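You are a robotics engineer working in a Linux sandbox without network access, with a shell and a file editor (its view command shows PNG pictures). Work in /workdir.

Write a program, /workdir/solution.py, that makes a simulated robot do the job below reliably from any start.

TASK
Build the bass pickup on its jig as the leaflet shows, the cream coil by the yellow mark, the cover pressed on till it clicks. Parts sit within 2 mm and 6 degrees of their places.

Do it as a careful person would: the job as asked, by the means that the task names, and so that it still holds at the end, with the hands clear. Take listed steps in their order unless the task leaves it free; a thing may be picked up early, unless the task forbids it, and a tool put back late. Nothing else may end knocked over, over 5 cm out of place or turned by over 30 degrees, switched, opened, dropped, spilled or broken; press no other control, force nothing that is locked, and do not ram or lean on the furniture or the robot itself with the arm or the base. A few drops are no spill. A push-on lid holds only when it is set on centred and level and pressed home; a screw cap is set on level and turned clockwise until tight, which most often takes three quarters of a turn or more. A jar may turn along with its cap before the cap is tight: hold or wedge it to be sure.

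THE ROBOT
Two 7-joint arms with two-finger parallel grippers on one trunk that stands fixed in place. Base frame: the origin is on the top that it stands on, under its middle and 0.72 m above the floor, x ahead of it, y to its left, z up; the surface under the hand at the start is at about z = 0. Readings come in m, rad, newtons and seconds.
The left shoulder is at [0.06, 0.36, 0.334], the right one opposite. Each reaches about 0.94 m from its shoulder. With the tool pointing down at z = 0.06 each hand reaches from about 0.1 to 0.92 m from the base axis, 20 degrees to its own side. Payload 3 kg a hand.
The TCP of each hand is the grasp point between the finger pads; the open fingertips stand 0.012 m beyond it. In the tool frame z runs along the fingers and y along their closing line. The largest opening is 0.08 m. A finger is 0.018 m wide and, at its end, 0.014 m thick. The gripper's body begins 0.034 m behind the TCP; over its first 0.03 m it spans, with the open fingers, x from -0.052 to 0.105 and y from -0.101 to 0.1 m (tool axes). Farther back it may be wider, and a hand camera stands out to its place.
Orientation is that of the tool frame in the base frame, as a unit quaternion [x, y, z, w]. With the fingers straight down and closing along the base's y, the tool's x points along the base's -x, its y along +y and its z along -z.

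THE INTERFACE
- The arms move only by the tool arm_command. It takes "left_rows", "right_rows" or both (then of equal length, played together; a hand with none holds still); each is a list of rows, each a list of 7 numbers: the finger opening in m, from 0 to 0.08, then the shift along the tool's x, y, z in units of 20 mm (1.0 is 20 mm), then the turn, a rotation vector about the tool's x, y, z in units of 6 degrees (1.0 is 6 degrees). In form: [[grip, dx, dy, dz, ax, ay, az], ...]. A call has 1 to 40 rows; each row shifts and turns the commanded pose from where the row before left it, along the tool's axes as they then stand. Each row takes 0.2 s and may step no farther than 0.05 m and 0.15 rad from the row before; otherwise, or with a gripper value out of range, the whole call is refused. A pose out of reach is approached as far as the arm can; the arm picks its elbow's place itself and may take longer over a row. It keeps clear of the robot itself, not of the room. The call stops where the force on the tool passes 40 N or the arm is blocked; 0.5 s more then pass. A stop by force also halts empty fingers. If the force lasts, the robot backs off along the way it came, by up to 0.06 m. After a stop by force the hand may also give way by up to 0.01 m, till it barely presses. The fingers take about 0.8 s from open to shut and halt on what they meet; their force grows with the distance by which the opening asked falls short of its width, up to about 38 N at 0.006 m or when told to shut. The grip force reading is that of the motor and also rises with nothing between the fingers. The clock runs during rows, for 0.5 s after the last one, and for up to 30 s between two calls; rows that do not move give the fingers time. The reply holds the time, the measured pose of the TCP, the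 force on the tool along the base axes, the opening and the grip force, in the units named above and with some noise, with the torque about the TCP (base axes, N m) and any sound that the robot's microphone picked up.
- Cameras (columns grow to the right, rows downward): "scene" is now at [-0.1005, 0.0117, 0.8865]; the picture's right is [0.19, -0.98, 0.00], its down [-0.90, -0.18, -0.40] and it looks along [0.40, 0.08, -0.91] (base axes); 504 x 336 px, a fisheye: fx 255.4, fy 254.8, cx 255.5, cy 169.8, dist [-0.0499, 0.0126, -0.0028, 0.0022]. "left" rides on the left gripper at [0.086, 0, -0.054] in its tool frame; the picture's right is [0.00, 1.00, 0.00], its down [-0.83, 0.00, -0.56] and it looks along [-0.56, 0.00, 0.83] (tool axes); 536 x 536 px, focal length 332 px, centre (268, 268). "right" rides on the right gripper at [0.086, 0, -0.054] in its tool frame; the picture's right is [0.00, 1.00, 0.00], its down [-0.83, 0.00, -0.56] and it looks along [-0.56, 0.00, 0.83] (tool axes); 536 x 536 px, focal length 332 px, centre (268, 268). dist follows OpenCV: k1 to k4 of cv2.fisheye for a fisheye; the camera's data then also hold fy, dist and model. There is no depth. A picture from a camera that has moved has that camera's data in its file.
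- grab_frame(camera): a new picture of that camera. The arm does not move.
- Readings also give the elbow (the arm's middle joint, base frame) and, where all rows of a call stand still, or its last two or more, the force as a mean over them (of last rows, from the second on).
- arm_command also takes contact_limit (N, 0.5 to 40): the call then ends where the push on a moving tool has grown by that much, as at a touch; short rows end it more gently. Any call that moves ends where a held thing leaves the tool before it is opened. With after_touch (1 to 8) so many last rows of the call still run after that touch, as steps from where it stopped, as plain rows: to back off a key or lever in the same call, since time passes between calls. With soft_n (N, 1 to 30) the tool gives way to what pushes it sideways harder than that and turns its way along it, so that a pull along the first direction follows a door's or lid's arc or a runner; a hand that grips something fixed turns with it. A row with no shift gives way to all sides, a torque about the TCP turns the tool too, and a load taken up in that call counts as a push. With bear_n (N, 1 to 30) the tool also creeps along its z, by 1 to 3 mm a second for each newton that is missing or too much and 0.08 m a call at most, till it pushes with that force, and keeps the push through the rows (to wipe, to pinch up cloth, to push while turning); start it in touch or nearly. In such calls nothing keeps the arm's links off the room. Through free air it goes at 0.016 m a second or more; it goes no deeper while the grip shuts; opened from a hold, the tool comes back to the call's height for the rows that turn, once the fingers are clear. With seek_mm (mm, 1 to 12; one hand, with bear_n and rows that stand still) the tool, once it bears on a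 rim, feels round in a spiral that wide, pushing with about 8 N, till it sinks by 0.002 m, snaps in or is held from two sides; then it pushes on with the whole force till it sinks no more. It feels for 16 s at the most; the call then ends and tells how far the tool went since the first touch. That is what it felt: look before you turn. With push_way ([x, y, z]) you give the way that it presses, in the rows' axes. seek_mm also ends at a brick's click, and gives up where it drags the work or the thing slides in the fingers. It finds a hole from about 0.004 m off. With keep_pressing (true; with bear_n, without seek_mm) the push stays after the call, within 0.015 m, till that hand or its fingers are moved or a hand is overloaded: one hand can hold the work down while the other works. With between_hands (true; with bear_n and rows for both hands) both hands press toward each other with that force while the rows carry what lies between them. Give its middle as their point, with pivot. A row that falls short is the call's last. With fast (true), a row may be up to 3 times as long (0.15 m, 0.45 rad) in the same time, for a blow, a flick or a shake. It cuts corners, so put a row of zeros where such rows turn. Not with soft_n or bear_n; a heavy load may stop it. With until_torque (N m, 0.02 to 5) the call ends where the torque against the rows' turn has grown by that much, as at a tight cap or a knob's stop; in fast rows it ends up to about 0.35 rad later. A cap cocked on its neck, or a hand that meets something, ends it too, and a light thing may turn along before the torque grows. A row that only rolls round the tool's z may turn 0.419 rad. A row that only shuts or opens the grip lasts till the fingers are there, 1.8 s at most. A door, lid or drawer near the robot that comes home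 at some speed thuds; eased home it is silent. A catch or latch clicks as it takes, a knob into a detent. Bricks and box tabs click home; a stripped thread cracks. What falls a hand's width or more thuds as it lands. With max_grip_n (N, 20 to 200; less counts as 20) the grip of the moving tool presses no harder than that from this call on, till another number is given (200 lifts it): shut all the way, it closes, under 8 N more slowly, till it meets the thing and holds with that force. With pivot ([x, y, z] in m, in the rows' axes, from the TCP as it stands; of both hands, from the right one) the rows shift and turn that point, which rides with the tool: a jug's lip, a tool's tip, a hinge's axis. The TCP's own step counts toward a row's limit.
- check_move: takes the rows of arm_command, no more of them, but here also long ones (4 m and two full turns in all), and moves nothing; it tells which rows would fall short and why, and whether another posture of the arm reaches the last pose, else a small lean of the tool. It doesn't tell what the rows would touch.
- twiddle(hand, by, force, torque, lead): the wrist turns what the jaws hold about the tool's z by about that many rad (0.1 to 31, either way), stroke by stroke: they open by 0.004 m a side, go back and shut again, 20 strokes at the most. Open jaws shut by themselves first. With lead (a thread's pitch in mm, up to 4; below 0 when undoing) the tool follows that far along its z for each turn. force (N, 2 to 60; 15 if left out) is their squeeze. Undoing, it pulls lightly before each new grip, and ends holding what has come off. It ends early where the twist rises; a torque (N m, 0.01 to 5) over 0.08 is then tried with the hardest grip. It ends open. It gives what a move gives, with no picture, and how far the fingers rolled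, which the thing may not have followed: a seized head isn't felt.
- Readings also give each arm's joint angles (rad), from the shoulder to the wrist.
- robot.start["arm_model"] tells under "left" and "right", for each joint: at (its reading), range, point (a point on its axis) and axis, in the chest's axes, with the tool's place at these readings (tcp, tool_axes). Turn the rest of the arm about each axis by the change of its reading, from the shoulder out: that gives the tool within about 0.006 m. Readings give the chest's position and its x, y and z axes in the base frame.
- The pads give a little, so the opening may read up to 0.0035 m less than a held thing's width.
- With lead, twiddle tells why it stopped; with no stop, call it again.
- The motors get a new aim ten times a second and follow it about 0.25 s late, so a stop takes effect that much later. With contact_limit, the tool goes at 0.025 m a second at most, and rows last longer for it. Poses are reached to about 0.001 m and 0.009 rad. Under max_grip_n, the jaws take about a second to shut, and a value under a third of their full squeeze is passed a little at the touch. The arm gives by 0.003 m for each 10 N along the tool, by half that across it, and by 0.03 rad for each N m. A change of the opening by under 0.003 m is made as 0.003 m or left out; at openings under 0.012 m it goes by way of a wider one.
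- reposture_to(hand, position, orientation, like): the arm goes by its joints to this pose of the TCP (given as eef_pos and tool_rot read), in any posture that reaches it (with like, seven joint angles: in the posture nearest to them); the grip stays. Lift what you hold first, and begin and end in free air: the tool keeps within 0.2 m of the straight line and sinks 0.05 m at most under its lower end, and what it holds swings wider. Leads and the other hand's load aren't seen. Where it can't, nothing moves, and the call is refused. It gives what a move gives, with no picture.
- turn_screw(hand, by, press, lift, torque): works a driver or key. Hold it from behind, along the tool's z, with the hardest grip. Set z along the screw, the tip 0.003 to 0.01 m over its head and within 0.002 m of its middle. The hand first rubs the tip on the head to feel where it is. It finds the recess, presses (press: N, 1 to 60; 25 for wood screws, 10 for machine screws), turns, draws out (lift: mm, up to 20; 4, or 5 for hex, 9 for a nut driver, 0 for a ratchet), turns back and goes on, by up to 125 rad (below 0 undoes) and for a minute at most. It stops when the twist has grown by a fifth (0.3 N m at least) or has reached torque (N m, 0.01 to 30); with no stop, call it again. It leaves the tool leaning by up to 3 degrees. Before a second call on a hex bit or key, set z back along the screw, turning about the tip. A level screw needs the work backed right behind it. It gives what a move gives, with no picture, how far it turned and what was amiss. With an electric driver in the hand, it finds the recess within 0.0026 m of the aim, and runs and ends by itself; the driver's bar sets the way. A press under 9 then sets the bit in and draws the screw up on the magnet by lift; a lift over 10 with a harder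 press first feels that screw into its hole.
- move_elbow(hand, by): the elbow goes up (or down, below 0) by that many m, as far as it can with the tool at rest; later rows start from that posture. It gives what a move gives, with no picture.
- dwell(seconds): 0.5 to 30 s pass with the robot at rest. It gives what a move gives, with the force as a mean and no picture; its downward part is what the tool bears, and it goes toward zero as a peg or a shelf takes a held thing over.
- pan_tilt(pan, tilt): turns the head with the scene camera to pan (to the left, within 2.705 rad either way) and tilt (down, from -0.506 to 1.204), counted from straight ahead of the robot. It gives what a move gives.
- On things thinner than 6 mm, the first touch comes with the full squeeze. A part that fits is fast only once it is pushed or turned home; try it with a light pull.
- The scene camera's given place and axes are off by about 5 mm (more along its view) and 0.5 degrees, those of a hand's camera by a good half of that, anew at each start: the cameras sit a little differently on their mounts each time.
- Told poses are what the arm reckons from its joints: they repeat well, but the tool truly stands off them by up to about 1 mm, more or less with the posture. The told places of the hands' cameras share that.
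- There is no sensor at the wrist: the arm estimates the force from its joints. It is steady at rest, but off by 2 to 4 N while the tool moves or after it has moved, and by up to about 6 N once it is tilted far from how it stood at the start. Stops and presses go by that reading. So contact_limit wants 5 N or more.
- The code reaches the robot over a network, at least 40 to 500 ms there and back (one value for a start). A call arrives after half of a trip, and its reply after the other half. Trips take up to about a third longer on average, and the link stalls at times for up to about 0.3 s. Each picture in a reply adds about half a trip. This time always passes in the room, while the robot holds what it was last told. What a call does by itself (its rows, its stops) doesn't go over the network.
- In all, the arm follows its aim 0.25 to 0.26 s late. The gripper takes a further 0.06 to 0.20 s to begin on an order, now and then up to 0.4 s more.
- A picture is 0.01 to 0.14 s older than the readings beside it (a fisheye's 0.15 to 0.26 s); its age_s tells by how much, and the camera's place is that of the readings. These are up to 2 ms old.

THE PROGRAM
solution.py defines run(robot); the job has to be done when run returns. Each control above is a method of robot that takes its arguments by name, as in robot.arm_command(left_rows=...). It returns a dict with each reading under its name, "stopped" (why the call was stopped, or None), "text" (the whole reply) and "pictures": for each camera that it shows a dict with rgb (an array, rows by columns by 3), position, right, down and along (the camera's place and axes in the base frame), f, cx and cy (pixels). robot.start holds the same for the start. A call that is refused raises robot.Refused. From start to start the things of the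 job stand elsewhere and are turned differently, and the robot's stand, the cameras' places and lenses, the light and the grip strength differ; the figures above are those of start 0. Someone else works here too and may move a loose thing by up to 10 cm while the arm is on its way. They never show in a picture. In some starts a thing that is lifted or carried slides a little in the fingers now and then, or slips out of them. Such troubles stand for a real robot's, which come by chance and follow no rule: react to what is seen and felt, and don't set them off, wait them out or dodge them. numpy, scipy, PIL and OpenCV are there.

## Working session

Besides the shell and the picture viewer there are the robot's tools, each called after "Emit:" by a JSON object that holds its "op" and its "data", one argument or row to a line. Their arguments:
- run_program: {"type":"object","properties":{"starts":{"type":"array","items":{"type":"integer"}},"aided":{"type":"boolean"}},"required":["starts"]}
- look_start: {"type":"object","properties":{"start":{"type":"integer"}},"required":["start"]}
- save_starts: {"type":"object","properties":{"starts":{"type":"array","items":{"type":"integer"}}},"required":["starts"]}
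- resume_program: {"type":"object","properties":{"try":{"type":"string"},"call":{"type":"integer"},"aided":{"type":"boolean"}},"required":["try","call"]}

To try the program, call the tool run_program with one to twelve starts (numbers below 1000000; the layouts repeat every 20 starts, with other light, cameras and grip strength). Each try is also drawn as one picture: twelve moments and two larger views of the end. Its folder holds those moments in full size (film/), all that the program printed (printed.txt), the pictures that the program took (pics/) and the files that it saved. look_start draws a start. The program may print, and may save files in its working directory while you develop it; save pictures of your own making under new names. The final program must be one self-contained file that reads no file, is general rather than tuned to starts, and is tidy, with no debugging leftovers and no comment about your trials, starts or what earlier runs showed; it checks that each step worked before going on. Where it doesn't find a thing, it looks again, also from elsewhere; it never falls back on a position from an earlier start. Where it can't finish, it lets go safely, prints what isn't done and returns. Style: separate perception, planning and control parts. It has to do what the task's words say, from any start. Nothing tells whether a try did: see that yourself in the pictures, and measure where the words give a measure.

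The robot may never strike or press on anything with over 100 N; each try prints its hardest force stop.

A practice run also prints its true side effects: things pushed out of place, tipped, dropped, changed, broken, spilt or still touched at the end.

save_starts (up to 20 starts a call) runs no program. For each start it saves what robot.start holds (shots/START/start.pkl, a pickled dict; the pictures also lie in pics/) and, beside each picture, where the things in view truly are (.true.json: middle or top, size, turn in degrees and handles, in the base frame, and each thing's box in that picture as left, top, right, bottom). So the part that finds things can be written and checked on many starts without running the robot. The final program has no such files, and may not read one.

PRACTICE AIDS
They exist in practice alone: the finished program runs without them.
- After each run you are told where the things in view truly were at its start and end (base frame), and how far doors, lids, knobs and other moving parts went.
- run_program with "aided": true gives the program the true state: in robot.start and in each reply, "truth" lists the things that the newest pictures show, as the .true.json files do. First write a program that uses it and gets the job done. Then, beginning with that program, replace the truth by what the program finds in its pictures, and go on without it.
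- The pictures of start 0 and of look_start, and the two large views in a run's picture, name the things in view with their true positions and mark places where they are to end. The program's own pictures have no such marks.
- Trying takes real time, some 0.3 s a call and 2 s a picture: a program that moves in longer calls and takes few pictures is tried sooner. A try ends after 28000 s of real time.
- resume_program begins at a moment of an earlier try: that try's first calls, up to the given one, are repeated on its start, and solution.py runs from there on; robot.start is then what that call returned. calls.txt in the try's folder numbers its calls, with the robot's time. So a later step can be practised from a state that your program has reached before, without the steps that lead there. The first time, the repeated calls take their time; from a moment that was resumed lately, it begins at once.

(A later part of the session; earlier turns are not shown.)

```bash
cd /workdir && cat src/d_finding.py
```

```text
# ======================================================================== perception: finding things

@dataclass(eq=False)
class Thing:
    part: Part
    pose: np.ndarray
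    score: float = 1.0

    @property
    def place(self):
        return self.pose[:2, 3]

    @property
    def boxes(self):
        return self.pose @ self.part.boxes

    @property
    def lying(self):
        return self.part in POLES and tilt_of(self.pose) > 45

    @property
    def on_side(self):
        return self.part in FLAT_PARTS and abs(self.pose[2, 1]) > abs(self.pose[2, 2])


class Grid:
    """Square cells over a level area."""

    def __init__(self, middle, half, cell):
        self.cell, self.corner = cell, np.asarray(middle) - half
        self.shape = tuple(fft.next_fast_len(int(n)) for n in (2 * np.ones(2) * half / cell)[::-1])
        self.places = self.corner + np.dstack(np.indices(self.shape)[::-1]) * cell

    def lay(self, view, image, height):
        """The image as if painted on a level plane, and the cells that it shows."""
        to_camera = (inverse(view.pose) @ shift(*self.corner, height))[:3, [0, 1, 3]] * [self.cell, self.cell, 1]
        lens = np.array([[view.focal, 0, view.centre[0]], [0, view.focal, view.centre[1]], [0, 0, 1]])
        laid = cv2.warpPerspective(np.dstack([image, view.free * view.steep]), lens @ to_camera, self.shape[::-1],
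                                   flags=cv2.INTER_LINEAR | cv2.WARP_INVERSE_MAP)
        rows, columns = np.ogrid[:self.shape[0], :self.shape[1]]
        ahead = to_camera[2, 0] * columns + to_camera[2, 1] * rows + to_camera[2, 2] > 0
        return laid[..., :-1], (cv2.erode(laid[..., -1], np.ones((5, 5), np.uint8)) > 0.99) & ahead

    def under(self, block):
        """The cells that a box lies over."""
        mask = np.zeros(self.shape, np.uint8)
        cells = np.round((corners_of(block)[:, :2] - self.corner) / self.cell).astype(np.int32)
        return cv2.fillConvexPoly(mask, cv2.convexHull(cells), 1).astype(bool)

    def relief(self, things):
        """How high the things stand over each cell, in whole millimetres."""
        heights = np.zeros(self.shape, np.float32)
        for thing in things:
            for part_box in thing.boxes:
                heights = np.maximum(heights, self.under(part_box) * np.float32(round(corners_of(part_box)[:, 2].max() / MM)))
        for board in (thing for thing in things if thing.part is POLE_BOARD):
            for hole in carry(board.pose, np.c_[RACK_HOLES, np.zeros(len(RACK_HOLES))] * MM):
                heights[(np.linalg.norm(self.places - hole[:2], axis=-1) < 5 * MM) & (heights == 16)] = 8
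        return heights


def levels_of(heights):
    levels, cells = np.unique(heights, return_counts=True)
    return levels[cells > 150]


def peaks_of(scores, floor):
    peaks = map(tuple, np.argwhere((scores == ndimage.maximum_filter(scores, 7)) & (scores > floor)))
    return sorted(peaks, key=lambda peak: -scores[peak])


def proposals(views, edges, levels, yaws, grid, count):
    """Likely poses of a thing that rests at one of the levels, best first: its plan is slid over the grid."""
    spectra = []
    for level in levels:
        field, cover = np.zeros(grid.shape, np.complex64), np.zeros(grid.shape, np.float32)
        for view in views:
            tone, seen = grid.lay(view, view.tone, level + np.median(edges[:, 2]))
            field += edge_field(*gradients(tone), 14 * view.noise) @ [1, 1j] * seen
            cover += seen
        spectra.append(ndimage.fourier_gaussian(fft.fft2(field / (cover + 0.7)), 0.8))
    best, choice = np.full(grid.shape, -1, np.float32), np.zeros((*grid.shape, 2))
    for yaw in yaws:
        places, tangents = carry(turn("z", yaw), edges[:, :3]), carry(turn("z", yaw), edges[:, 3:6])
        template = np.zeros(grid.shape, np.complex64)
        np.add.at(template, tuple(np.round(places[:, 1::-1] / grid.cell).astype(int).T), -(tangents @ [1, 1j, 0]) ** 2)
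        template = fft.fft2(template / len(edges)).conj()
        for level, spectrum in zip(levels, spectra):
            scores = fft.ifft2(spectrum * template).real
            choice[scores > best] = level, yaw
            best = np.maximum(best, scores)
    return [shift(*grid.places[peak], choice[peak][0]) @ turn("z", choice[peak][1]) for peak in peaks_of(best, 0.02)[:count]]


def straight_edges(views, middle, half, longest):
    """The ends of straight edges in space, the surest first: lines in one view, at the heights that suit the others."""
    heights, shares, found = np.arange(2, 85, 2) * MM, np.linspace(0.05, 0.95, 8)[:, None], []
    for view in views:
        segments = cv2.createLineSegmentDetector().detect(np.uint8(15 * view.tone[..., 0]))[0]
        for segment in [] if segments is None else segments.reshape(-1, 2, 2):
            if np.linalg.norm(segment[1] - segment[0]) < 28 or sample(view.free, np.linspace(*segment, 9)).mean() < 0.5:
                continue
            first, last = (view.unproject(pixel, heights) for pixel in segment)
            ends = np.stack(np.broadcast_arrays(first[:, None], last), 2).reshape(-1, 2, 3)
            ends = ends[(np.linalg.norm(ends[:, 1] - ends[:, 0], axis=1) < longest) & (np.abs(ends[..., :2] - middle) < half).all((1, 2))]
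            scores = np.zeros(len(ends))
            for other in views if len(ends) else []:
                start, end = np.split(other.project(ends), 2, axis=1)
                way = unit(end - start) @ [1, 1j]
                scores -= (sample(other.field(1.5), start + shares * (end - start)) @ [1, -1j] * way ** 2).real.mean(1)
            found += [(scores[best], ends[best]) for best in np.argsort(-scores)[:1]]
    return [ends for _, ends in sorted(found, key=lambda item: -item[0])]


def merit(views, part, poses, sigma=0, every=1):
    """The agreement of a part's edges. Any long edge passes for the plain bar, so edges that run on count against that."""
    score = agreement(views, part.edges[::every], poses, sigma)
    if part is not BAR:
        return score
    beyond = [agreement(views, np.array(line((end * 38, side * 6, 6), (end * 50, side * 6, 6), [(0, 0, 1), (0, side, 0)])), poses, sigma)
              for end in (-1, 1) for side in (-1, 1)]
    return score - 0.4 * np.max(beyond, 0)


def along_edge(views, part, start, end):
    """The likeliest pose of a flat part, leaning or on its side, that has an edge on a line."""
    (x, y, z), span = end - start, np.linalg.norm(end - start)
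    edge = shift(*(start + end) / 2) @ turn("z", np.degrees(np.arctan2(y, x))) @ turn("y", -np.degrees(np.arcsin(z / span)))
    sides = [(part.length, shift(0, part.width / 2, -height)) for height in (0, part.height)]
    sides += [(part.width, shift(0, part.length / 2, -part.top) @ turn("z", 90))]
    rolled = np.array([edge @ turn("z", way) @ turn("x", roll) for way in (0, 180) for roll in range(-90, 91, 6)])
    slid = np.array([shift(share * (length - span)) @ side for length, side in sides for share in np.linspace(-0.5, 0.5, 7)])
    poses = (rolled[:, None] @ slid).reshape(-1, 4, 4)
    return poses[merit(views, part, poses, 3, every=len(part.edges) // 50).argmax()]


@dataclass
class Looks:
    """What it takes to accept a match: its agreement, and bounds on brightness, redness and yellowness."""
    agreement: float
    slack: np.ndarray
    low: tuple = (-9, -9, -9)
    high: tuple = (9, 9, 9)


LEVEL_SLACK = leeway(2, 2, 0, 0, 0, 2)
LOOKS = {
    JIG: Looks(0.22, LEVEL_SLACK, low=(-9, -9, 1.8), high=(9, 1.6, 9)),
    POLE_BOARD: Looks(0.42, LEVEL_SLACK),
    COIL_BOARD: Looks(0.42, LEVEL_SLACK),
    COVER: Looks(0.42, leeway(2, 2, 4, 5, 4, 2), low=(-9, -0.1, -9), high=(0.7, 0.6, 9)),
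    RED: Looks(0.55, leeway(2, 3, 4, 14, 6, 2), low=(-9, 2, -9)),
    CREAM: Looks(0.55, leeway(2, 3, 4, 14, 6, 2), low=(0.1, 0.2, -9), high=(9, 1, 9)),
    PLATE: Looks(0.45, leeway(2, 2, 4, 4, 3, 2), low=(-9, 0.1, -9), high=(9, 0.95, 9)),
    BAR: Looks(0.40, leeway(2, 2, 4, 4, 3, 2), low=(-9, 0.28, -9), high=(9, 0.92, 9)),
}
POLE_SURE = 0.45
STANDING, STANDING_SLACK = shift(z=11 * MM), leeway(1, 1, 0.2, 0, 0, 0)
LYING, LYING_SLACK = shift(z=4.75 * MM) @ turn("y", 90), leeway(0.2, 1, 1, 6, 0, 0)


def right_colour(views, part, pose):
    if not len(part.spots):
        return True
    seen = tint_at(views, carry(pose, part.spots))
    return np.all(seen > LOOKS[part].low) and np.all(seen < LOOKS[part].high)


def match(views, part, pose, slack):
    """The part as it fits the views best near a pose."""
    pose = refine(views, part.edges, search(views, part.edges, pose, slack), slack)
    return Thing(part, pose, agreement(views, part.edges, pose))


def boxes_of(things):
    return np.concatenate([thing.boxes for thing in things] + [[TABLE]])


def solids_of(things):
    """The boxes that no part can pass through: all but the jig's pins."""
    return np.concatenate([thing.boxes[:1] if thing.part is JIG else thing.boxes for thing in things] + [[TABLE]])


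def walls_of(things):
    """Thin boxes along the things' sides, which hold their long edges."""
    sides = [solid @ turn("z", way) for solid in solids_of(things)[:-1] for way in range(0, 360, 90)]
    shares = [min(1.2 * MM / np.linalg.norm(side[:3, 0]), 1) for side in sides]
    return [side @ shift(1 - share) @ np.diag([share, 1, 1, 1]) for side, share in zip(sides, shares)]


def resting(thing, supports):
    """The pose in which a flat part comes to rest at its place: as low as the supports let its middle sink."""
    grid = Grid(thing.place, 0.06, MM)
    clearances = np.full(grid.shape, np.inf)
    for part_box in thing.part.boxes:
        under = grid.under(thing.pose @ part_box @ shift(z=-1) @ np.diag([0.99, 0.97, 0, 1]))
        clearances[under] = np.minimum(clearances[under], part_box[2, 3] - part_box[2, 2])
    under = np.isfinite(clearances)
    rows = np.c_[grid.places[under] - thing.place, np.ones(under.sum())]
    plane = optimize.linprog(UP, -rows, (clearances - grid.relief(supports) * MM)[under], bounds=(-1, 1)).x
    normal = unit(np.r_[-plane[:2], 1])
    across = unit(np.cross(normal, thing.pose[:3, 0]))
    pose = shift(*thing.place + (thing.pose[:2, 2] - normal[:2]) * thing.part.height, plane[2])
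    pose[:3, :3] = np.column_stack([np.cross(across, normal), across, normal])
    return pose


def settled(views, thing, supports):
    """The thing as it would rest on the supports, unless the views clearly speak against that."""
    rested = thing
    for _ in range(2):
        rested = match(views, thing.part, resting(rested, supports), leeway(1, 1, 0.05, 0.1, 0.1, 1))
    return rested if rested.score > 0.8 * thing.score else thing


def find_part(views, part, middle, half, supports, others, dropped=False):
    """The best match for a part in an area, if it is good enough and doesn't run into other things."""
    if dropped:
        views = [view.without(walls_of(supports + others)) for view in views]
    grid = Grid(middle, half + part.length / 2, 1.5 * MM)
    if part in (JIG, *BOARDS):
        poses = [pose @ turn("z", way) for pose in proposals(views, part.plan, [0.0], range(0, 360, 2), grid, 6) for way in (0, 180)]
    else:
        poses = proposals(views, part.plan, levels_of(grid.relief(supports)) * MM, range(0, 180, 3), grid, 10)
    found = [match(views, part, pose, LOOKS[part].slack) for pose in poses]
    if dropped:
        for ends in straight_edges(views, middle, half, part.length + 4 * MM)[:24]:
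            rough = search(views, part.edges, along_edge(views, part, *ends), leeway(4, 3, 3, 6, 4, 4), sigmas=(4, 3, 3))
            found.append(match(views, part, rough, leeway(3, 1.5, 1.5, 4, 2, 2)))
    for thing in sorted(found, key=lambda thing: -merit(views, part, thing.pose)):
        if (thing.score > (0.25 if dropped else LOOKS[part].agreement) and right_colour(views, part, thing.pose)
                and separation(thing.boxes, solids_of(supports + others)).min() > -5 * MM):
            return thing if part in (JIG, *BOARDS) else settled(views, thing, supports + others)
    return None


def sighting(view, pose):
    """Where the jig seems to stand, near a rough pose, to a camera that may sit well off its told place."""
    yaws, levels = yaw_of(pose) + np.arange(-2, 2.1), np.arange(-15, 16, 3) * MM
    poses = proposals([view], JIG.plan, levels, yaws, Grid(pose[:2, 3], JIG.length, 1.5 * MM), 3)
    return max((match([view], JIG, rough, leeway(1, 1, 2, 0.4, 0.4, 0.6)) for rough in poses or [pose]), key=lambda seen: seen.score)


def calibrate(camera, views, pose):
    """Finds the camera's correction from views of the jig from several sides, and gives the jig's pose."""
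    camera.correction = np.eye(4)
    seen = [sighting(view, pose).pose for view in views]
    rows = np.concatenate([np.c_[np.eye(3, 2), -view.pose[:3, :3]] for view in views])
    x, y, *offset = np.linalg.lstsq(rows, np.concatenate([one[:3, 3] for one in seen]), rcond=0.05)[0]
    camera.correction = shift(*offset)
    return refine_with_camera(camera, views, JIG.edges, shift(x, y) @ turn("z", yaw_of(seen[-1])), leeway(5, 5, 0.3, 0, 0, 3))


def metal_map(view):
    """How silver and how golden each pixel is."""
    light, red, yellow = cv2.split(view.tint - view.camera.grey)
    silver = 0.6 * light - np.minimum(2 * np.hypot(red - 0.38, yellow - 0.48), 1.2)
    return np.dstack([silver, np.clip(yellow - 0.8 * red - 0.4, 0, 1.2)])


def in_focus(grid, views, images, height):
    """The images averaged on a level plane, so that only what lies in it stays sharp; and how well it is seen."""
    total = cover = 0.0
    for view, image in zip(views, images):
        laid, seen = grid.lay(view, image, height)
        weight = (seen * np.clip(2 * cv2.blur(np.float32(seen), (25, 25)) - 1, 0.02, 1))[..., None]
        total, cover = total + weight * laid, cover + weight
    return blur(total / (cover + 1e-3), 1.0), np.clip(cover / 1.5, 0, 1)


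def contrast(image, core, ring, strictness):
    """By how much a shape's core stands out from a ring around it, at every cell."""
    core_mean, ring_mean = (cv2.filter2D(image, -1, np.float32(shape / shape.sum())) for shape in (core, ring))
    return (0.7 * core_mean + 0.3 * cv2.erode(image, np.uint8(core))
            - (1 - strictness) * ring_mean - strictness * cv2.dilate(image, np.uint8(ring)))


def pole_blobs(grid, views, images, level, room):
    """Spots that look like a pole piece standing or lying at a level: kind, pose, slack and contrast."""
    y, x = np.mgrid[-17:18, -17:18]
    image, seen = in_focus(grid, views, images, level + 22 * MM)
    scores = contrast(image, np.hypot(x, y) < 3.2, np.abs(np.hypot(x, y) - 6.8) < 0.5, 0.45) * seen * room
    for peak in peaks_of(scores.max(-1), 0.07)[:40]:
        yield POLES[scores[peak].argmax()], shift(*grid.places[peak], level) @ STANDING, STANDING_SLACK, scores[peak].max()
    image, seen = in_focus(grid, views, images, level + 7 * MM)
    yaws, scores = np.arange(0, 180, 12), []
    for yaw in yaws:
        turned = (x + 1j * y) * np.exp(-1j * np.radians(yaw))
        along, across = np.abs(turned.real), np.abs(turned.imag)
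        ring = np.abs(np.maximum(along - 14, across - 6.3)) < 0.5
        scores.append(contrast(image, (along < 9) & (across < 1.6), ring, 0.8) * seen * room)
    scores = np.stack(scores, 2)
    for peak in peaks_of(scores.max((2, 3)), 0.07)[:20]:
        way, kind = divmod(scores[peak].argmax(), 2)
        yield POLES[kind], shift(*grid.places[peak], level) @ turn("z", yaws[way]) @ LYING, LYING_SLACK, scores[peak].max()


def pole_outlines(views, coil):
    """Silver hardly stands out from cream, so on that coil a pole piece is sought by its outline alone."""
    places = [coil.pose @ shift(x * MM, y * MM, coil.part.height) for x in np.arange(-45, 46, 1.5) for y in np.arange(-12, 13, 1.5)]
    for stances, slack in (([STANDING], STANDING_SLACK), ([turn("z", yaw) @ LYING for yaw in range(0, 180, 12)], LYING_SLACK)):
        poses = (np.array(places)[:, None] @ np.array(stances)).reshape(-1, 4, 4)
        for best in np.argsort(-agreement(views, SILVER.edges, poses, 1.5))[:20]:
            yield SILVER, poses[best], slack, 0.18


def find_poles(views, middle, half, others):
    """The loose pole pieces in an area, on the table or on the other things, the surest first."""
    grid, images, found = Grid(middle, half + 20 * MM, MM), [metal_map(view) for view in views], []
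    heights = grid.relief(others)
    hints = [hint for coil in others if coil.part is CREAM and np.all(np.abs(coil.place - middle) < half + 0.04)
             for hint in pole_outlines(views, coil)]
    for level in levels_of(heights):
        room = ndimage.maximum_filter(heights == level, 7) & (ndimage.maximum_filter(heights, 3) <= level)
        room = np.dstack([room, room])
        for jig in (thing for thing in others if thing.part is JIG):
            room[grid.under(jig.pose @ JIG_MARK), POLES.index(GOLD)] = False
        hints += pole_blobs(grid, views, images, level * MM, room)
    for part, pose, slack, score in hints:
        pose = refine(views, part.edges, pose, slack, reaches=(2, 1.5))
        found.append(Thing(part, pose, score + agreement(views, part.edges, pose)))
    return [thing for thing in distinct(found) if thing.score > POLE_SURE and np.all(np.abs(thing.place - middle) < half + 3 * MM)]


def distinct(things):
    """The things, the surest first, without those that are a second sighting of another."""
    kept = []
    for thing in sorted(things, key=lambda thing: -thing.score):
        if all(np.linalg.norm(thing.place - other.place) > (9 if thing.score > 0.8 * other.score else 12) * MM for other in kept):
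            kept.append(thing)
    return kept


def second_look(views, thing):
    """The thing as close views show it, or None if the last of them doesn't."""
    if thing.part in POLES:
        slack = leeway(0.2, 1.5, 1.5, 5, 0, 0) if thing.lying else leeway(1.5, 1.5, 0.3, 0, 0, 0)
    else:
        slack = leeway(2, 2, 0.3, 0, 0, 2) if tilt_of(thing.pose) < 2 else leeway(2, 2, 1, 2, 1, 2)
    seen = match(views, thing.part, thing.pose, slack)
    return seen if agreement(views[-1:], thing.part.edges, seen.pose) > (0.25 if thing.part in POLES else 0.35) else None


def in_hand(view, held):
    """A held thing, posed in the tool frame, as the view shows it: it may have slid between the pads."""
    if held.part in POLES:
        slacks = leeway(0.02, 0.02, 0.5, 0, 0, 0), leeway(0.02, 0.02, 5, 0, 0, 0)
    else:
        slacks = leeway(0.5, 0.1, 0.2, 0.1, 0.5, 0.1), leeway(4, 0.1, 4, 0.1, 6, 0.1)
    stayed, slid = (match([view], held.part, view.tool @ held.pose, slack) for slack in slacks)
    best = slid if slid.score > stayed.score + 0.08 else stayed
    return Thing(held.part, inverse(view.tool) @ best.pose, best.score)


def bore_filled(views, part, seat):
    """Whether the top of a pole piece of the right colour shows at its seat."""
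    _, red, yellow = tint_at(views, carry(seat, part.spots))
    return yellow - 0.8 * red > 0.7 if part is GOLD else red < 1 and yellow - 0.8 * red < 0.7


def on_seat(views, part, seat):
    """The part as it shows near its seat, or None."""
    if part in POLES:
        top = part.edges[part.edges[:, 2] > 10.5 * MM]
        slack = leeway(0.3, 0.3, 2, 0, 0, 0)
        pose = refine(views, top, search(views, top, seat, slack), slack)
        return Thing(part, pose, agreement(views, top, pose)) if bore_filled(views, part, seat) else None
    thing = match(views, part, seat, leeway(1, 1, 1.5, 2, 2, 1.5))
    return thing if thing.score > 0.3 and right_colour(views, part, thing.pose) else None
```

```bash
cd /workdir && cat src/f_planning.py
```

```text
# ======================================================================== planning: the leaflet and the bench

@dataclass(eq=False)
class Step:
    """One part of the leaflet. tips: the fingertips' height on the part; floor: how low they may go on the jig;
    release: the opening that lets the part go."""
    part: Part
    seat: np.ndarray
    tips: float
    floor: float
    release: float


def leaflet():
    lines = [(PLATE, (0, 0, 20), 0.5, 20.3, 56), (BAR, (0, 0, 22), 2, 22.3, 14.3),
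             (CREAM, (0, -12, 28), 2, 28.5, 31), (RED, (0, 12, 28), 5, 42, 31)]
    lines += [(part, (x, y, 33), 1.5, 45, 16) for part, y in ((SILVER, -12), (GOLD, 12)) for x in BORES]
    lines += [(COVER, (0, 0, 21), 8, 21, 64)]
    return [Step(part, shift(*np.array(seat) * MM), *np.array(lengths) * MM) for part, seat, *lengths in lines]


DEPTH = 0.215


def backdrop(place):
    """The room beyond the parts, which the hands leave to the leaflets and the microphone."""
    stands = shift(DEPTH) @ turn("y", 24) @ box((0, 100), (-250, 620), (-20, 300))
    return shift(*place) @ np.array([stands, box((165, 215), (-220, -160), (220, 600))])


class Bench:
    """What is known of the things on the table."""

    def __init__(self, shoulders):
        self.shoulders = np.array(shoulders)[:, :2]
        self.jig, self.loose, self.done = None, [], []
        self.backdrop = backdrop(HUB - [0.06, 0])
        self.last_seen, self.misses = {}, []

    @property
    def fitted(self):
        return [Thing(step.part, self.jig.pose @ step.seat) for step in self.done]

    @property
    def supports(self):
        return [self.jig, *self.fitted, *self.of(*BOARDS)] if self.jig else []

    def of(self, *parts):
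        return [thing for thing in self.loose if thing.part in parts]

    def things(self, apart_from=None):
        return self.supports + [thing for thing in self.loose if thing.part not in BOARDS and thing is not apart_from]

    def obstacles(self, apart_from=None):
        return np.concatenate([self.backdrop, boxes_of(self.things(apart_from))])

    def forget(self, thing):
        self.loose.remove(thing)
        self.last_seen[thing.part] = thing.place

    def tick_off(self, step):
        self.done.append(step)
        self._keep_best([step.part], [])

    def accounted_for(self, step):
        """Whether every part of a step's kind that is still to be fitted is known to be away from the step's seat."""
        return sum(distance(thing.pose, self.jig.pose @ step.seat) > 6 * MM for thing in self.of(step.part)) == self.wanted(step.part)

    def doubtful(self, margin):
        return [thing for thing in self.of(*FLAT_PARTS) if thing.part in self.last_seen and thing.score < LOOKS[thing.part].agreement + margin]

    def misses_at(self, thing):
        return sum(np.linalg.norm(place - thing.place) < 4 * MM for place, _ in self.misses)

    def take_stock(self, views, middle, half):
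        """Brings what is known of an area up to date."""
        def inside(thing):
            return np.all(np.abs(thing.place - middle) < half)

        if not views:
            return
        beyond = np.array([max(middle[0] + half[0] - self.jig.place[0] - DEPTH, 0), 0])
        middle, half = middle - beyond / 2, half - beyond / 2
        self.loose = [thing for thing in self.loose if thing.part in BOARDS or not inside(thing)]
        for part in BOARDS + FLAT_PARTS:
            if part in BOARDS or self.wanted(part):
                supports = [thing for thing in self.supports if thing.part is not part]
                others = [thing for thing in self.loose if thing.part not in (part, *BOARDS, *POLES)]
                found = find_part(views, part, middle, half, supports, others, part in self.last_seen and not self.of(part))
                for old in self.of(part):
                    if found and inside(old):
                        old.score = min(old.score, agreement(views, part.edges, old.pose, 1.5) + 0.25)
                self._keep_best([part], [found] if found else [])
        self._keep_best(POLES, find_poles(views, middle, half, [thing for thing in self.things() if thing not in self.of(*POLES)]))

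    def wanted(self, part):
        return (len(BORES) if part in POLES else 1) - sum(step.part is part for step in self.done)

    def _keep_best(self, parts, found):
        fitted = [thing for thing in self.fitted if thing.part in parts]
        sightings = distinct(thing for thing in self.of(*parts) + found if self.misses_at(thing) < 4
                             and all(distance(thing.pose, other.pose) > 12 * MM for other in fitted))
        self.loose = [thing for thing in self.loose if thing.part not in parts]
        for part in parts:
            self.loose += [thing for thing in sightings if thing.part is part][:self.wanted(part)]


# ======================================================================== planning: ways and viewpoints

CRUISE = 0.095
AMPLE = 0.022
HUB = np.array([0.30, 0.0])
TILE, NEARBY, SPOT = np.array([(0.16, 0.17), (0.12, 0.13), (0.06, 0.06)])
WRIST = np.array([0, 0, -0.21])
HAND_RIM = np.array(patch((-15, 15), range(-96, 97, 24), -40) + patch((0,), (-100, 100), -40) + patch((-20, 20), range(-95, 96, 19), -80)
                    + patch((-52, 80, 105), (-21, 0, 21), -50)) * MM


def elbow_room(bench, kinematics, tool):
    """By how much the hand keeps off the arms' columns and the wrist stays within its arm's range."""
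    rim = np.linalg.norm(carry(tool, HAND_RIM)[:, None, :2] - bench.shoulders, axis=-1).min()
    wrist = carry(tool, WRIST)[:2]
    stretch = np.linalg.norm(wrist - kinematics.shoulder[:2])
    return min(rim - 0.095, np.linalg.norm(wrist - bench.shoulders, axis=-1).min() - 0.15, stretch - 0.28, 0.8 - stretch)


def hand_fits(bench, kinematics, tool, obstacles):
    return elbow_room(bench, kinematics, tool) > 0 and separation(tool @ HAND, obstacles).min() > 2 * MM


def glide(kinematics, start, end):
    """Poses from start to end, about a row apart, that turn the way that the wrist can."""
    first, last = (np.r_[pose[:3, 3], kinematics.heading(pose),
                         step_of(inverse(tool_down(pose[:3, 3], heading_of(pose))) @ pose)] for pose in (start, end))
    change = last - first
    count = int(np.ceil(max(np.linalg.norm(change[:3]) / 0.039, np.hypot(change[3], np.degrees(np.linalg.norm(change[4:]))) / 7.7, 1)))
    return [tool_down(state[:3], state[3]) @ nudge(state[4:]) for state in np.linspace(first, last, count + 1)[1:]]


def routes(bench, kinematics, start, end):
    """Free ways between two poses above the things, the plainest first."""
    def placed(pose, x, y):
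        return shift(x - pose[0, 3], y - pose[1, 3]) @ at_height(pose, max(start[2, 3], end[2, 3]))

    obstacles = bench.obstacles()
    allowance = min(elbow_room(bench, kinematics, start), elbow_room(bench, kinematics, end), AMPLE / 2) - MM
    by_hub = [placed(start, *HUB), placed(end, *HUB)]
    by_lane = [placed(start, HUB[0], start[1, 3]), *by_hub, placed(end, HUB[0], end[1, 3])]
    for stops in ([], [placed(end, *start[:2, 3])], [placed(start, *end[:2, 3])], by_hub, by_lane[:-1], by_lane[1:], by_lane):
        route = [pose for a, b in zip([start, *stops], [*stops, end]) for pose in glide(kinematics, a, b)]
        if (min(elbow_room(bench, kinematics, pose) for pose in route) > allowance
                and separation(np.concatenate([pose @ HAND for pose in route]), obstacles).min() > 0):
            yield route


def room_to_swing(bench, kinematics, start, end, held):
    """Whether wrist, hand and load keep well clear of all things while the joints go from one posture to another."""
    carried, swept = np.array([*HAND, *fingers(0.05), *(held.boxes if held else [])]), []
    for tool, points, _ in map(kinematics.forward, np.linspace(start, end, 9)[1:]):
        swept += [*tool @ carried, shift(*points[5]) @ block(120, 120, -60, 60)]
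    return separation(np.array(swept), bench.obstacles()).min() > 0.024


def tiles_around(place):
    """Middles of areas that together cover the table, the nearest first."""
    middles = [HUB + [x, y] for x in (-0.14, 0.1) for y in (-0.5, -0.25, 0, 0.25, 0.5)]
    return sorted(middles, key=lambda middle: np.linalg.norm(middle - place))


def in_sight(eye, points):
    """Which points a hand camera sees well: near, from above and clear of the fingers."""
    x, y, z = carry(inverse(eye), points).T
    span = np.linalg.norm(points - eye[:3, 3], axis=1)
    return (np.abs(x) < 0.74 * z) & (y > -0.74 * z) & (y < np.where(np.abs(x) < 0.3 * z, 0.6, 0.3) * z) & (span < 0.31)


def viewpoints(bench, kinematics, mount, middle, half, views):
    """Tool poses that would add to what the views show of an area, the most telling first."""
    points = Grid(middle, half, 0.02).places.reshape(-1, 2) + 0.01
    points = points[np.linalg.norm(points[:, None] - bench.shoulders, axis=-1).min(1) > 0.12]
    points = np.c_[points, np.full(len(points), 0.015)]
    counts = sum((in_sight(view.pose, points) for view in views), np.zeros(len(points), int))
    worth = np.array([1, 0.8, 0.5, 0.15, 0])[np.minimum(counts, 4)] / len(points)
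    offers, obstacles = [], bench.obstacles()
    for x, y, heading in itertools.product(np.arange(-0.2, 0.21, 0.04), np.arange(-0.24, 0.25, 0.04), range(0, 360, 45)):
        tool = tool_down([*middle + [x, y], min(0.085 + 0.6 * half[0], 0.165)], heading, 12)
        eye = tool @ mount
        if elbow_room(bench, kinematics, tool) > 0.036 and all(distance(eye, view.pose) > 0.07 for view in views):
            ease = 1 - 0.05 * kinematics.awkwardness(tool) - np.linalg.norm(eye[:2, 3] - middle)
            offers.append((worth @ in_sight(eye, points) * ease, tool))
    for gain, tool in sorted(offers, key=lambda offer: -offer[0]):
        if gain > 0.05 and separation(tool @ HAND, obstacles).min() > 0.015 and kinematics.posture(tool) is not None:
            yield tool


def facing_jig(bench, kinematics, swing, pitch):
    """A tool pose for a close look at the jig, swung from the line of its length."""
    heading = 90 * kinematics.inward + wrap(yaw_of(bench.jig.pose) - 90, 180) + swing * kinematics.inward
    tool = tool_down(np.zeros(3), heading, pitch)
    return shift(*np.r_[bench.jig.place, JIG.height] - carry(tool, [0.02, 0, 0.081])) @ tool


# ======================================================================== planning: grasps and places

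TO_JIG, TO_OTHER_HAND, TO_TABLE, ALONG_TABLE = "to the jig", "to the other hand", "to the table", "along the table"


@dataclass
class Grasp:
    """A way to take a thing. basis: the frame on the thing along whose z the hand comes; hold: the tool's pose in it."""
    thing: Thing
    basis: np.ndarray
    hold: np.ndarray
    pitch: float
    width: float
    onward: str
    cost: float
    slant: float = 0.0
    opening: float = 0.0

    def tool(self, back=0.0):
        return self.thing.pose @ self.basis @ raised(self.hold, back)

    def clearance(self, obstacles, opening, margin=0.0):
        """How far the fingers, widened by a margin, keep from the obstacles as they come down and close."""
        swept = np.diag([1 + margin / 0.012, 1, 1, 1]) @ np.concatenate([fingers(self.width), fingers(opening + 2 * margin)])
        return min(separation(self.tool(back) @ swept, obstacles).min() for back in (0, 0.015))


def pinch(heading, along, tips, pitch):
    """A tool pose whose pads meet a part that far along the heading, their lowest corner at the height tips."""
    sine, cosine = np.sin(np.radians(pitch)), np.cos(np.radians(pitch))
    return turn("z", heading) @ tool_down([along + 8 * MM * sine, 0, tips + FINGERTIP * cosine + 9 * MM * abs(sine)], 0, pitch)


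def flat_grasps(thing, tips):
    """Across the width, or across the height of a part that lies on its side.
    A part that is rolled, or held by its very end, has to be laid down and taken anew."""
    part, roll = thing.part, np.degrees(np.arctan2(*thing.pose[2, 1:3]))
    quarter = 90 * round(roll / 90)
    width, height = (part.height, part.width) if thing.on_side else (part.width, part.height)
    shares = [0] * int(abs(roll - quarter) < 12) + [0.5, 1] * int(abs(roll - quarter) > 5)
    for share, heading, along, pitch, lift in itertools.product(shares, (0, 180), range(-45, 46, 9), range(-24, 25, 8), (0, 2, 4, 7)):
        overhang = abs(along) * MM - part.length / 2
        if overhang < 2.5 * MM and tips + lift * MM < height - 3.9 * MM:
            basis = shift(z=part.height / 2) @ turn("x", -quarter - share * (roll - quarter)) @ shift(z=-height / 2)
            onward = TO_TABLE if share or quarter or overhang > -7.5 * MM else TO_JIG
            cost = 3 * (onward == TO_TABLE) + 4 * share + (along / 17) ** 2 + abs(pitch) / 6 + lift / 2
            yield Grasp(thing, basis, pinch(heading, along * MM, tips + lift * MM, pitch), pitch, width, onward, cost)


def drags(thing):
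    """With the shut fingertips on the middle of a flat part's top, to draw it to where the hand has more room."""
    body = thing.boxes[0]
    basis = inverse(thing.pose) @ shift(*body[:3, 3] + UP * np.abs(body[2, 1:3]).sum())
    for heading, pitch in itertools.product(range(0, 360, 15), (-20, 0, 20, 35)):
        hold = tool_down(np.zeros(3), heading, pitch) @ shift(9 * MM * np.sign(pitch), 0, -FINGERTIP)
        yield Grasp(thing, basis, hold, pitch, 0.0, ALONG_TABLE, 10 + abs(pitch) / 10)


def standing_grasps(thing, tips):
    for heading, along, pitch in itertools.product(range(0, 360, 15), (-4, 0, 4), (-24, -12, 0, 12, 24)):
        yield Grasp(thing, np.eye(4), pinch(heading, along * MM, tips, pitch), pitch, thing.part.width, TO_JIG,
                    abs(along) / 3 + abs(pitch) / 6)


def lying_grasps(thing):
    """By one end, for the other hand to take the other end; failing that, anyhow, to lay it down elsewhere."""
    across, lengthwise = thing.part.width, thing.part.height
    ways = [(0, -10, across, across, TO_OTHER_HAND, 3)]
    ways += [(0, along, across, across, TO_TABLE, 9) for along in (-10, 0, 10)]
    ways += [(way * skew, along, across, across + 0.33 * MM * skew, TO_TABLE, 9 + (skew / 18) ** 2 + abs(along) / 3)
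             for way in (-1, 1) for skew in (20, 26, 32) for along in (-3, 0, 3)]
    ways += [(90 + skew, along, lengthwise + abs(skew) / 18 * MM, lengthwise + abs(skew) / 9 * MM, TO_TABLE,
              9 + abs(skew) / 6 + (along / 5) ** 2) for skew in range(-18, 19, 9) for along in (-8, -5, 0, 5, 8)]
    lifts = (0, 2, 3) if thing.pose[2, 3] > 2 * JIG.height else (0,)
    for (skew, along, width, span, onward, cost), heading, pitch, lift in itertools.product(ways, (0, 180), range(-24, 29, 4), lifts):
        if (abs(pitch) <= 8 or onward == TO_TABLE) and not (lift and (pitch or onward != TO_TABLE)):
            yield Grasp(thing, turn("y", -90), pinch(heading + skew, along * MM, (lift - 3.7) * MM, pitch), pitch, width, onward,
                        cost + abs(pitch) / 6 + 2 * lift, span - width)


def squared(held):
    """A pose in the tool frame as the closing fingers leave it: centred and flat on the pads."""
    return shift(held[0, 3], 0, held[2, 3]) @ turn("y", np.degrees(np.arctan2(held[0, 2], held[2, 2])))


def lowest(boxes):
    return min(corners_of(part_box)[:, 2].min() for part_box in boxes)


def hover(bench, kinematics, tool, height):
    """A pose over a tool pose; where room is tight, it is drawn to the side that has more."""
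    lack = np.clip(AMPLE - elbow_room(bench, kinematics, tool), 0, AMPLE)
    options = [shift(*lack * turn("z", way)[:2, 0]) @ at_least(tool, height) for way in range(0, 360, 20)]
    return max(options, key=lambda pose: elbow_room(bench, kinematics, pose))


def letting_go(bench, kinematics, step, held, obstacles):
    """The tool pose that brings a held part as near to its seat as the fingers can go, or None."""
    options = [bench.jig.pose @ step.seat @ turn("z", way) @ inverse(held) for way in (0, 180)]
    for tool in sorted(options, key=kinematics.awkwardness):
        tool = raised(tool, max(step.floor - lowest(tool @ FINGER), 0))
        if (hand_fits(bench, kinematics, tool, obstacles) and separation(tool @ fingers(step.release), obstacles).min() > -0.7 * MM
                and kinematics.posture(tool) is not None):
            return tool
    return None


def drawn_out(bench, kinematics, grasp, obstacles):
    """The tool pose at the end of a drag that gains the hand most room over the thing, or None."""
    thing = grasp.thing

    def motion(way, length, twist, share=1.0):
        return shift(*thing.place + share * length * turn("z", way)[:2, 0]) @ turn("z", share * twist) @ shift(*-thing.place)

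    def worth(drag):
        tools = [motion(*drag) @ tool_down([*thing.place, 0.02], yaw_of(thing.pose) + way) for way in (0, 180)]
        room = max(min(elbow_room(bench, kinematics, tool), separation(tool @ HAND, bench.backdrop).min()) for tool in tools)
        return min(room, 0.03) - 0.1 * drag[1] - 0.1 * MM * abs(drag[2])

    for drag in sorted(itertools.product(range(0, 360, 30), (0.025, 0.05, 0.075), (-35, 0, 35)), key=worth, reverse=True):
        if worth(drag) < worth((0, 0, 0)) + 0.01:
            return None
        if all(separation(raised(moved, 3 * MM) @ thing.boxes, obstacles).min() > 0 and hand_fits(bench, kinematics, moved @ grasp.tool(), obstacles)
               for moved in (motion(*drag, share) for share in (1, 0.7, 0.4))):
            return motion(*drag) @ grasp.tool()
    return None


def leads_on(bench, kinematics, grasp, step, obstacles):
    """Whether there is room for what is to follow a grasp."""
    if grasp.onward == TO_JIG:
        return letting_go(bench, kinematics, step, squared(inverse(grasp.tool()) @ grasp.thing.pose), obstacles) is not None
    return grasp.onward != ALONG_TABLE or drawn_out(bench, kinematics, grasp, obstacles) is not None


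def grasps(bench, kinematics, things, step, aside=False):
    """The grasps that an arm has room for on any of the things, the best first."""
    offers = []
    for thing in things:
        ways = (lying_grasps(thing) if thing.lying else standing_grasps(thing, step.tips) if thing.part in POLES
                else [*flat_grasps(thing, step.tips), *drags(thing)])
        for grasp in ways:
            tool = grasp.tool()
            room = elbow_room(bench, kinematics, tool)
            if room > 0:
                missed = sum(distance(tool, other) < 6 * MM and angle(tool, other) < 25 for _, other in bench.misses)
                cost = grasp.cost + kinematics.awkwardness(tool) + 15 * max(1 - room / AMPLE, 0) ** 2 + 3 * missed + bench.misses_at(thing)
                offers += [(cost + extra, margin * MM, grasp) for margin, extra in ((5, 0), (3, 1), (1.5, 3), (0.3, 6))]
    obstacles = {thing: bench.obstacles(thing) for thing in things}
    for cost, margin, grasp in sorted(offers, key=lambda offer: offer[0]):
        if grasp.opening:
            continue
        opening = grasp.width + grasp.slant + 2 * MM + (2.4 * margin if grasp.width else 0.0)
        tool, near = grasp.tool(), obstacles[grasp.thing]
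        if (grasp.clearance(near, opening, margin) > 0
                and all(hand_fits(bench, kinematics, pose, near) for pose in (tool, grasp.tool(0.03)))):
            grasp.opening, grasp.cost, grasp.onward = opening, cost, TO_TABLE if aside and grasp.width else grasp.onward
            if kinematics.posture(tool) is not None and leads_on(bench, kinematics, grasp, step, near):
                yield grasp


def free_spots(bench, kinematics, held, pitch):
    """Tool poses that lay a held thing on the bare table, the roomiest first."""
    obstacles, offers = bench.obstacles(), []
    for x, y, swing in itertools.product(np.arange(-0.16, 0.13, 0.02), np.arange(-0.18, 0.19, 0.03), (90, 0)):
        tool = tool_down([*HUB + [x, y], 0], swing * kinematics.inward, pitch)
        tool = raised(tool, -min(lowest(tool @ held.boxes), lowest(tool @ FINGER)))
        room = separation(tool @ np.concatenate([held.boxes, fingers(held.part.width + 0.02)]), obstacles[:-1]).min()
        if room > 4 * MM and hand_fits(bench, kinematics, tool, obstacles):
            offers.append((0.05 * np.hypot(x, y) - min(room, 0.03) - min(elbow_room(bench, kinematics, tool), 0.03), tool))
    return (tool for _, tool in sorted(offers, key=lambda offer: offer[0]) if kinematics.posture(tool) is not None)
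```

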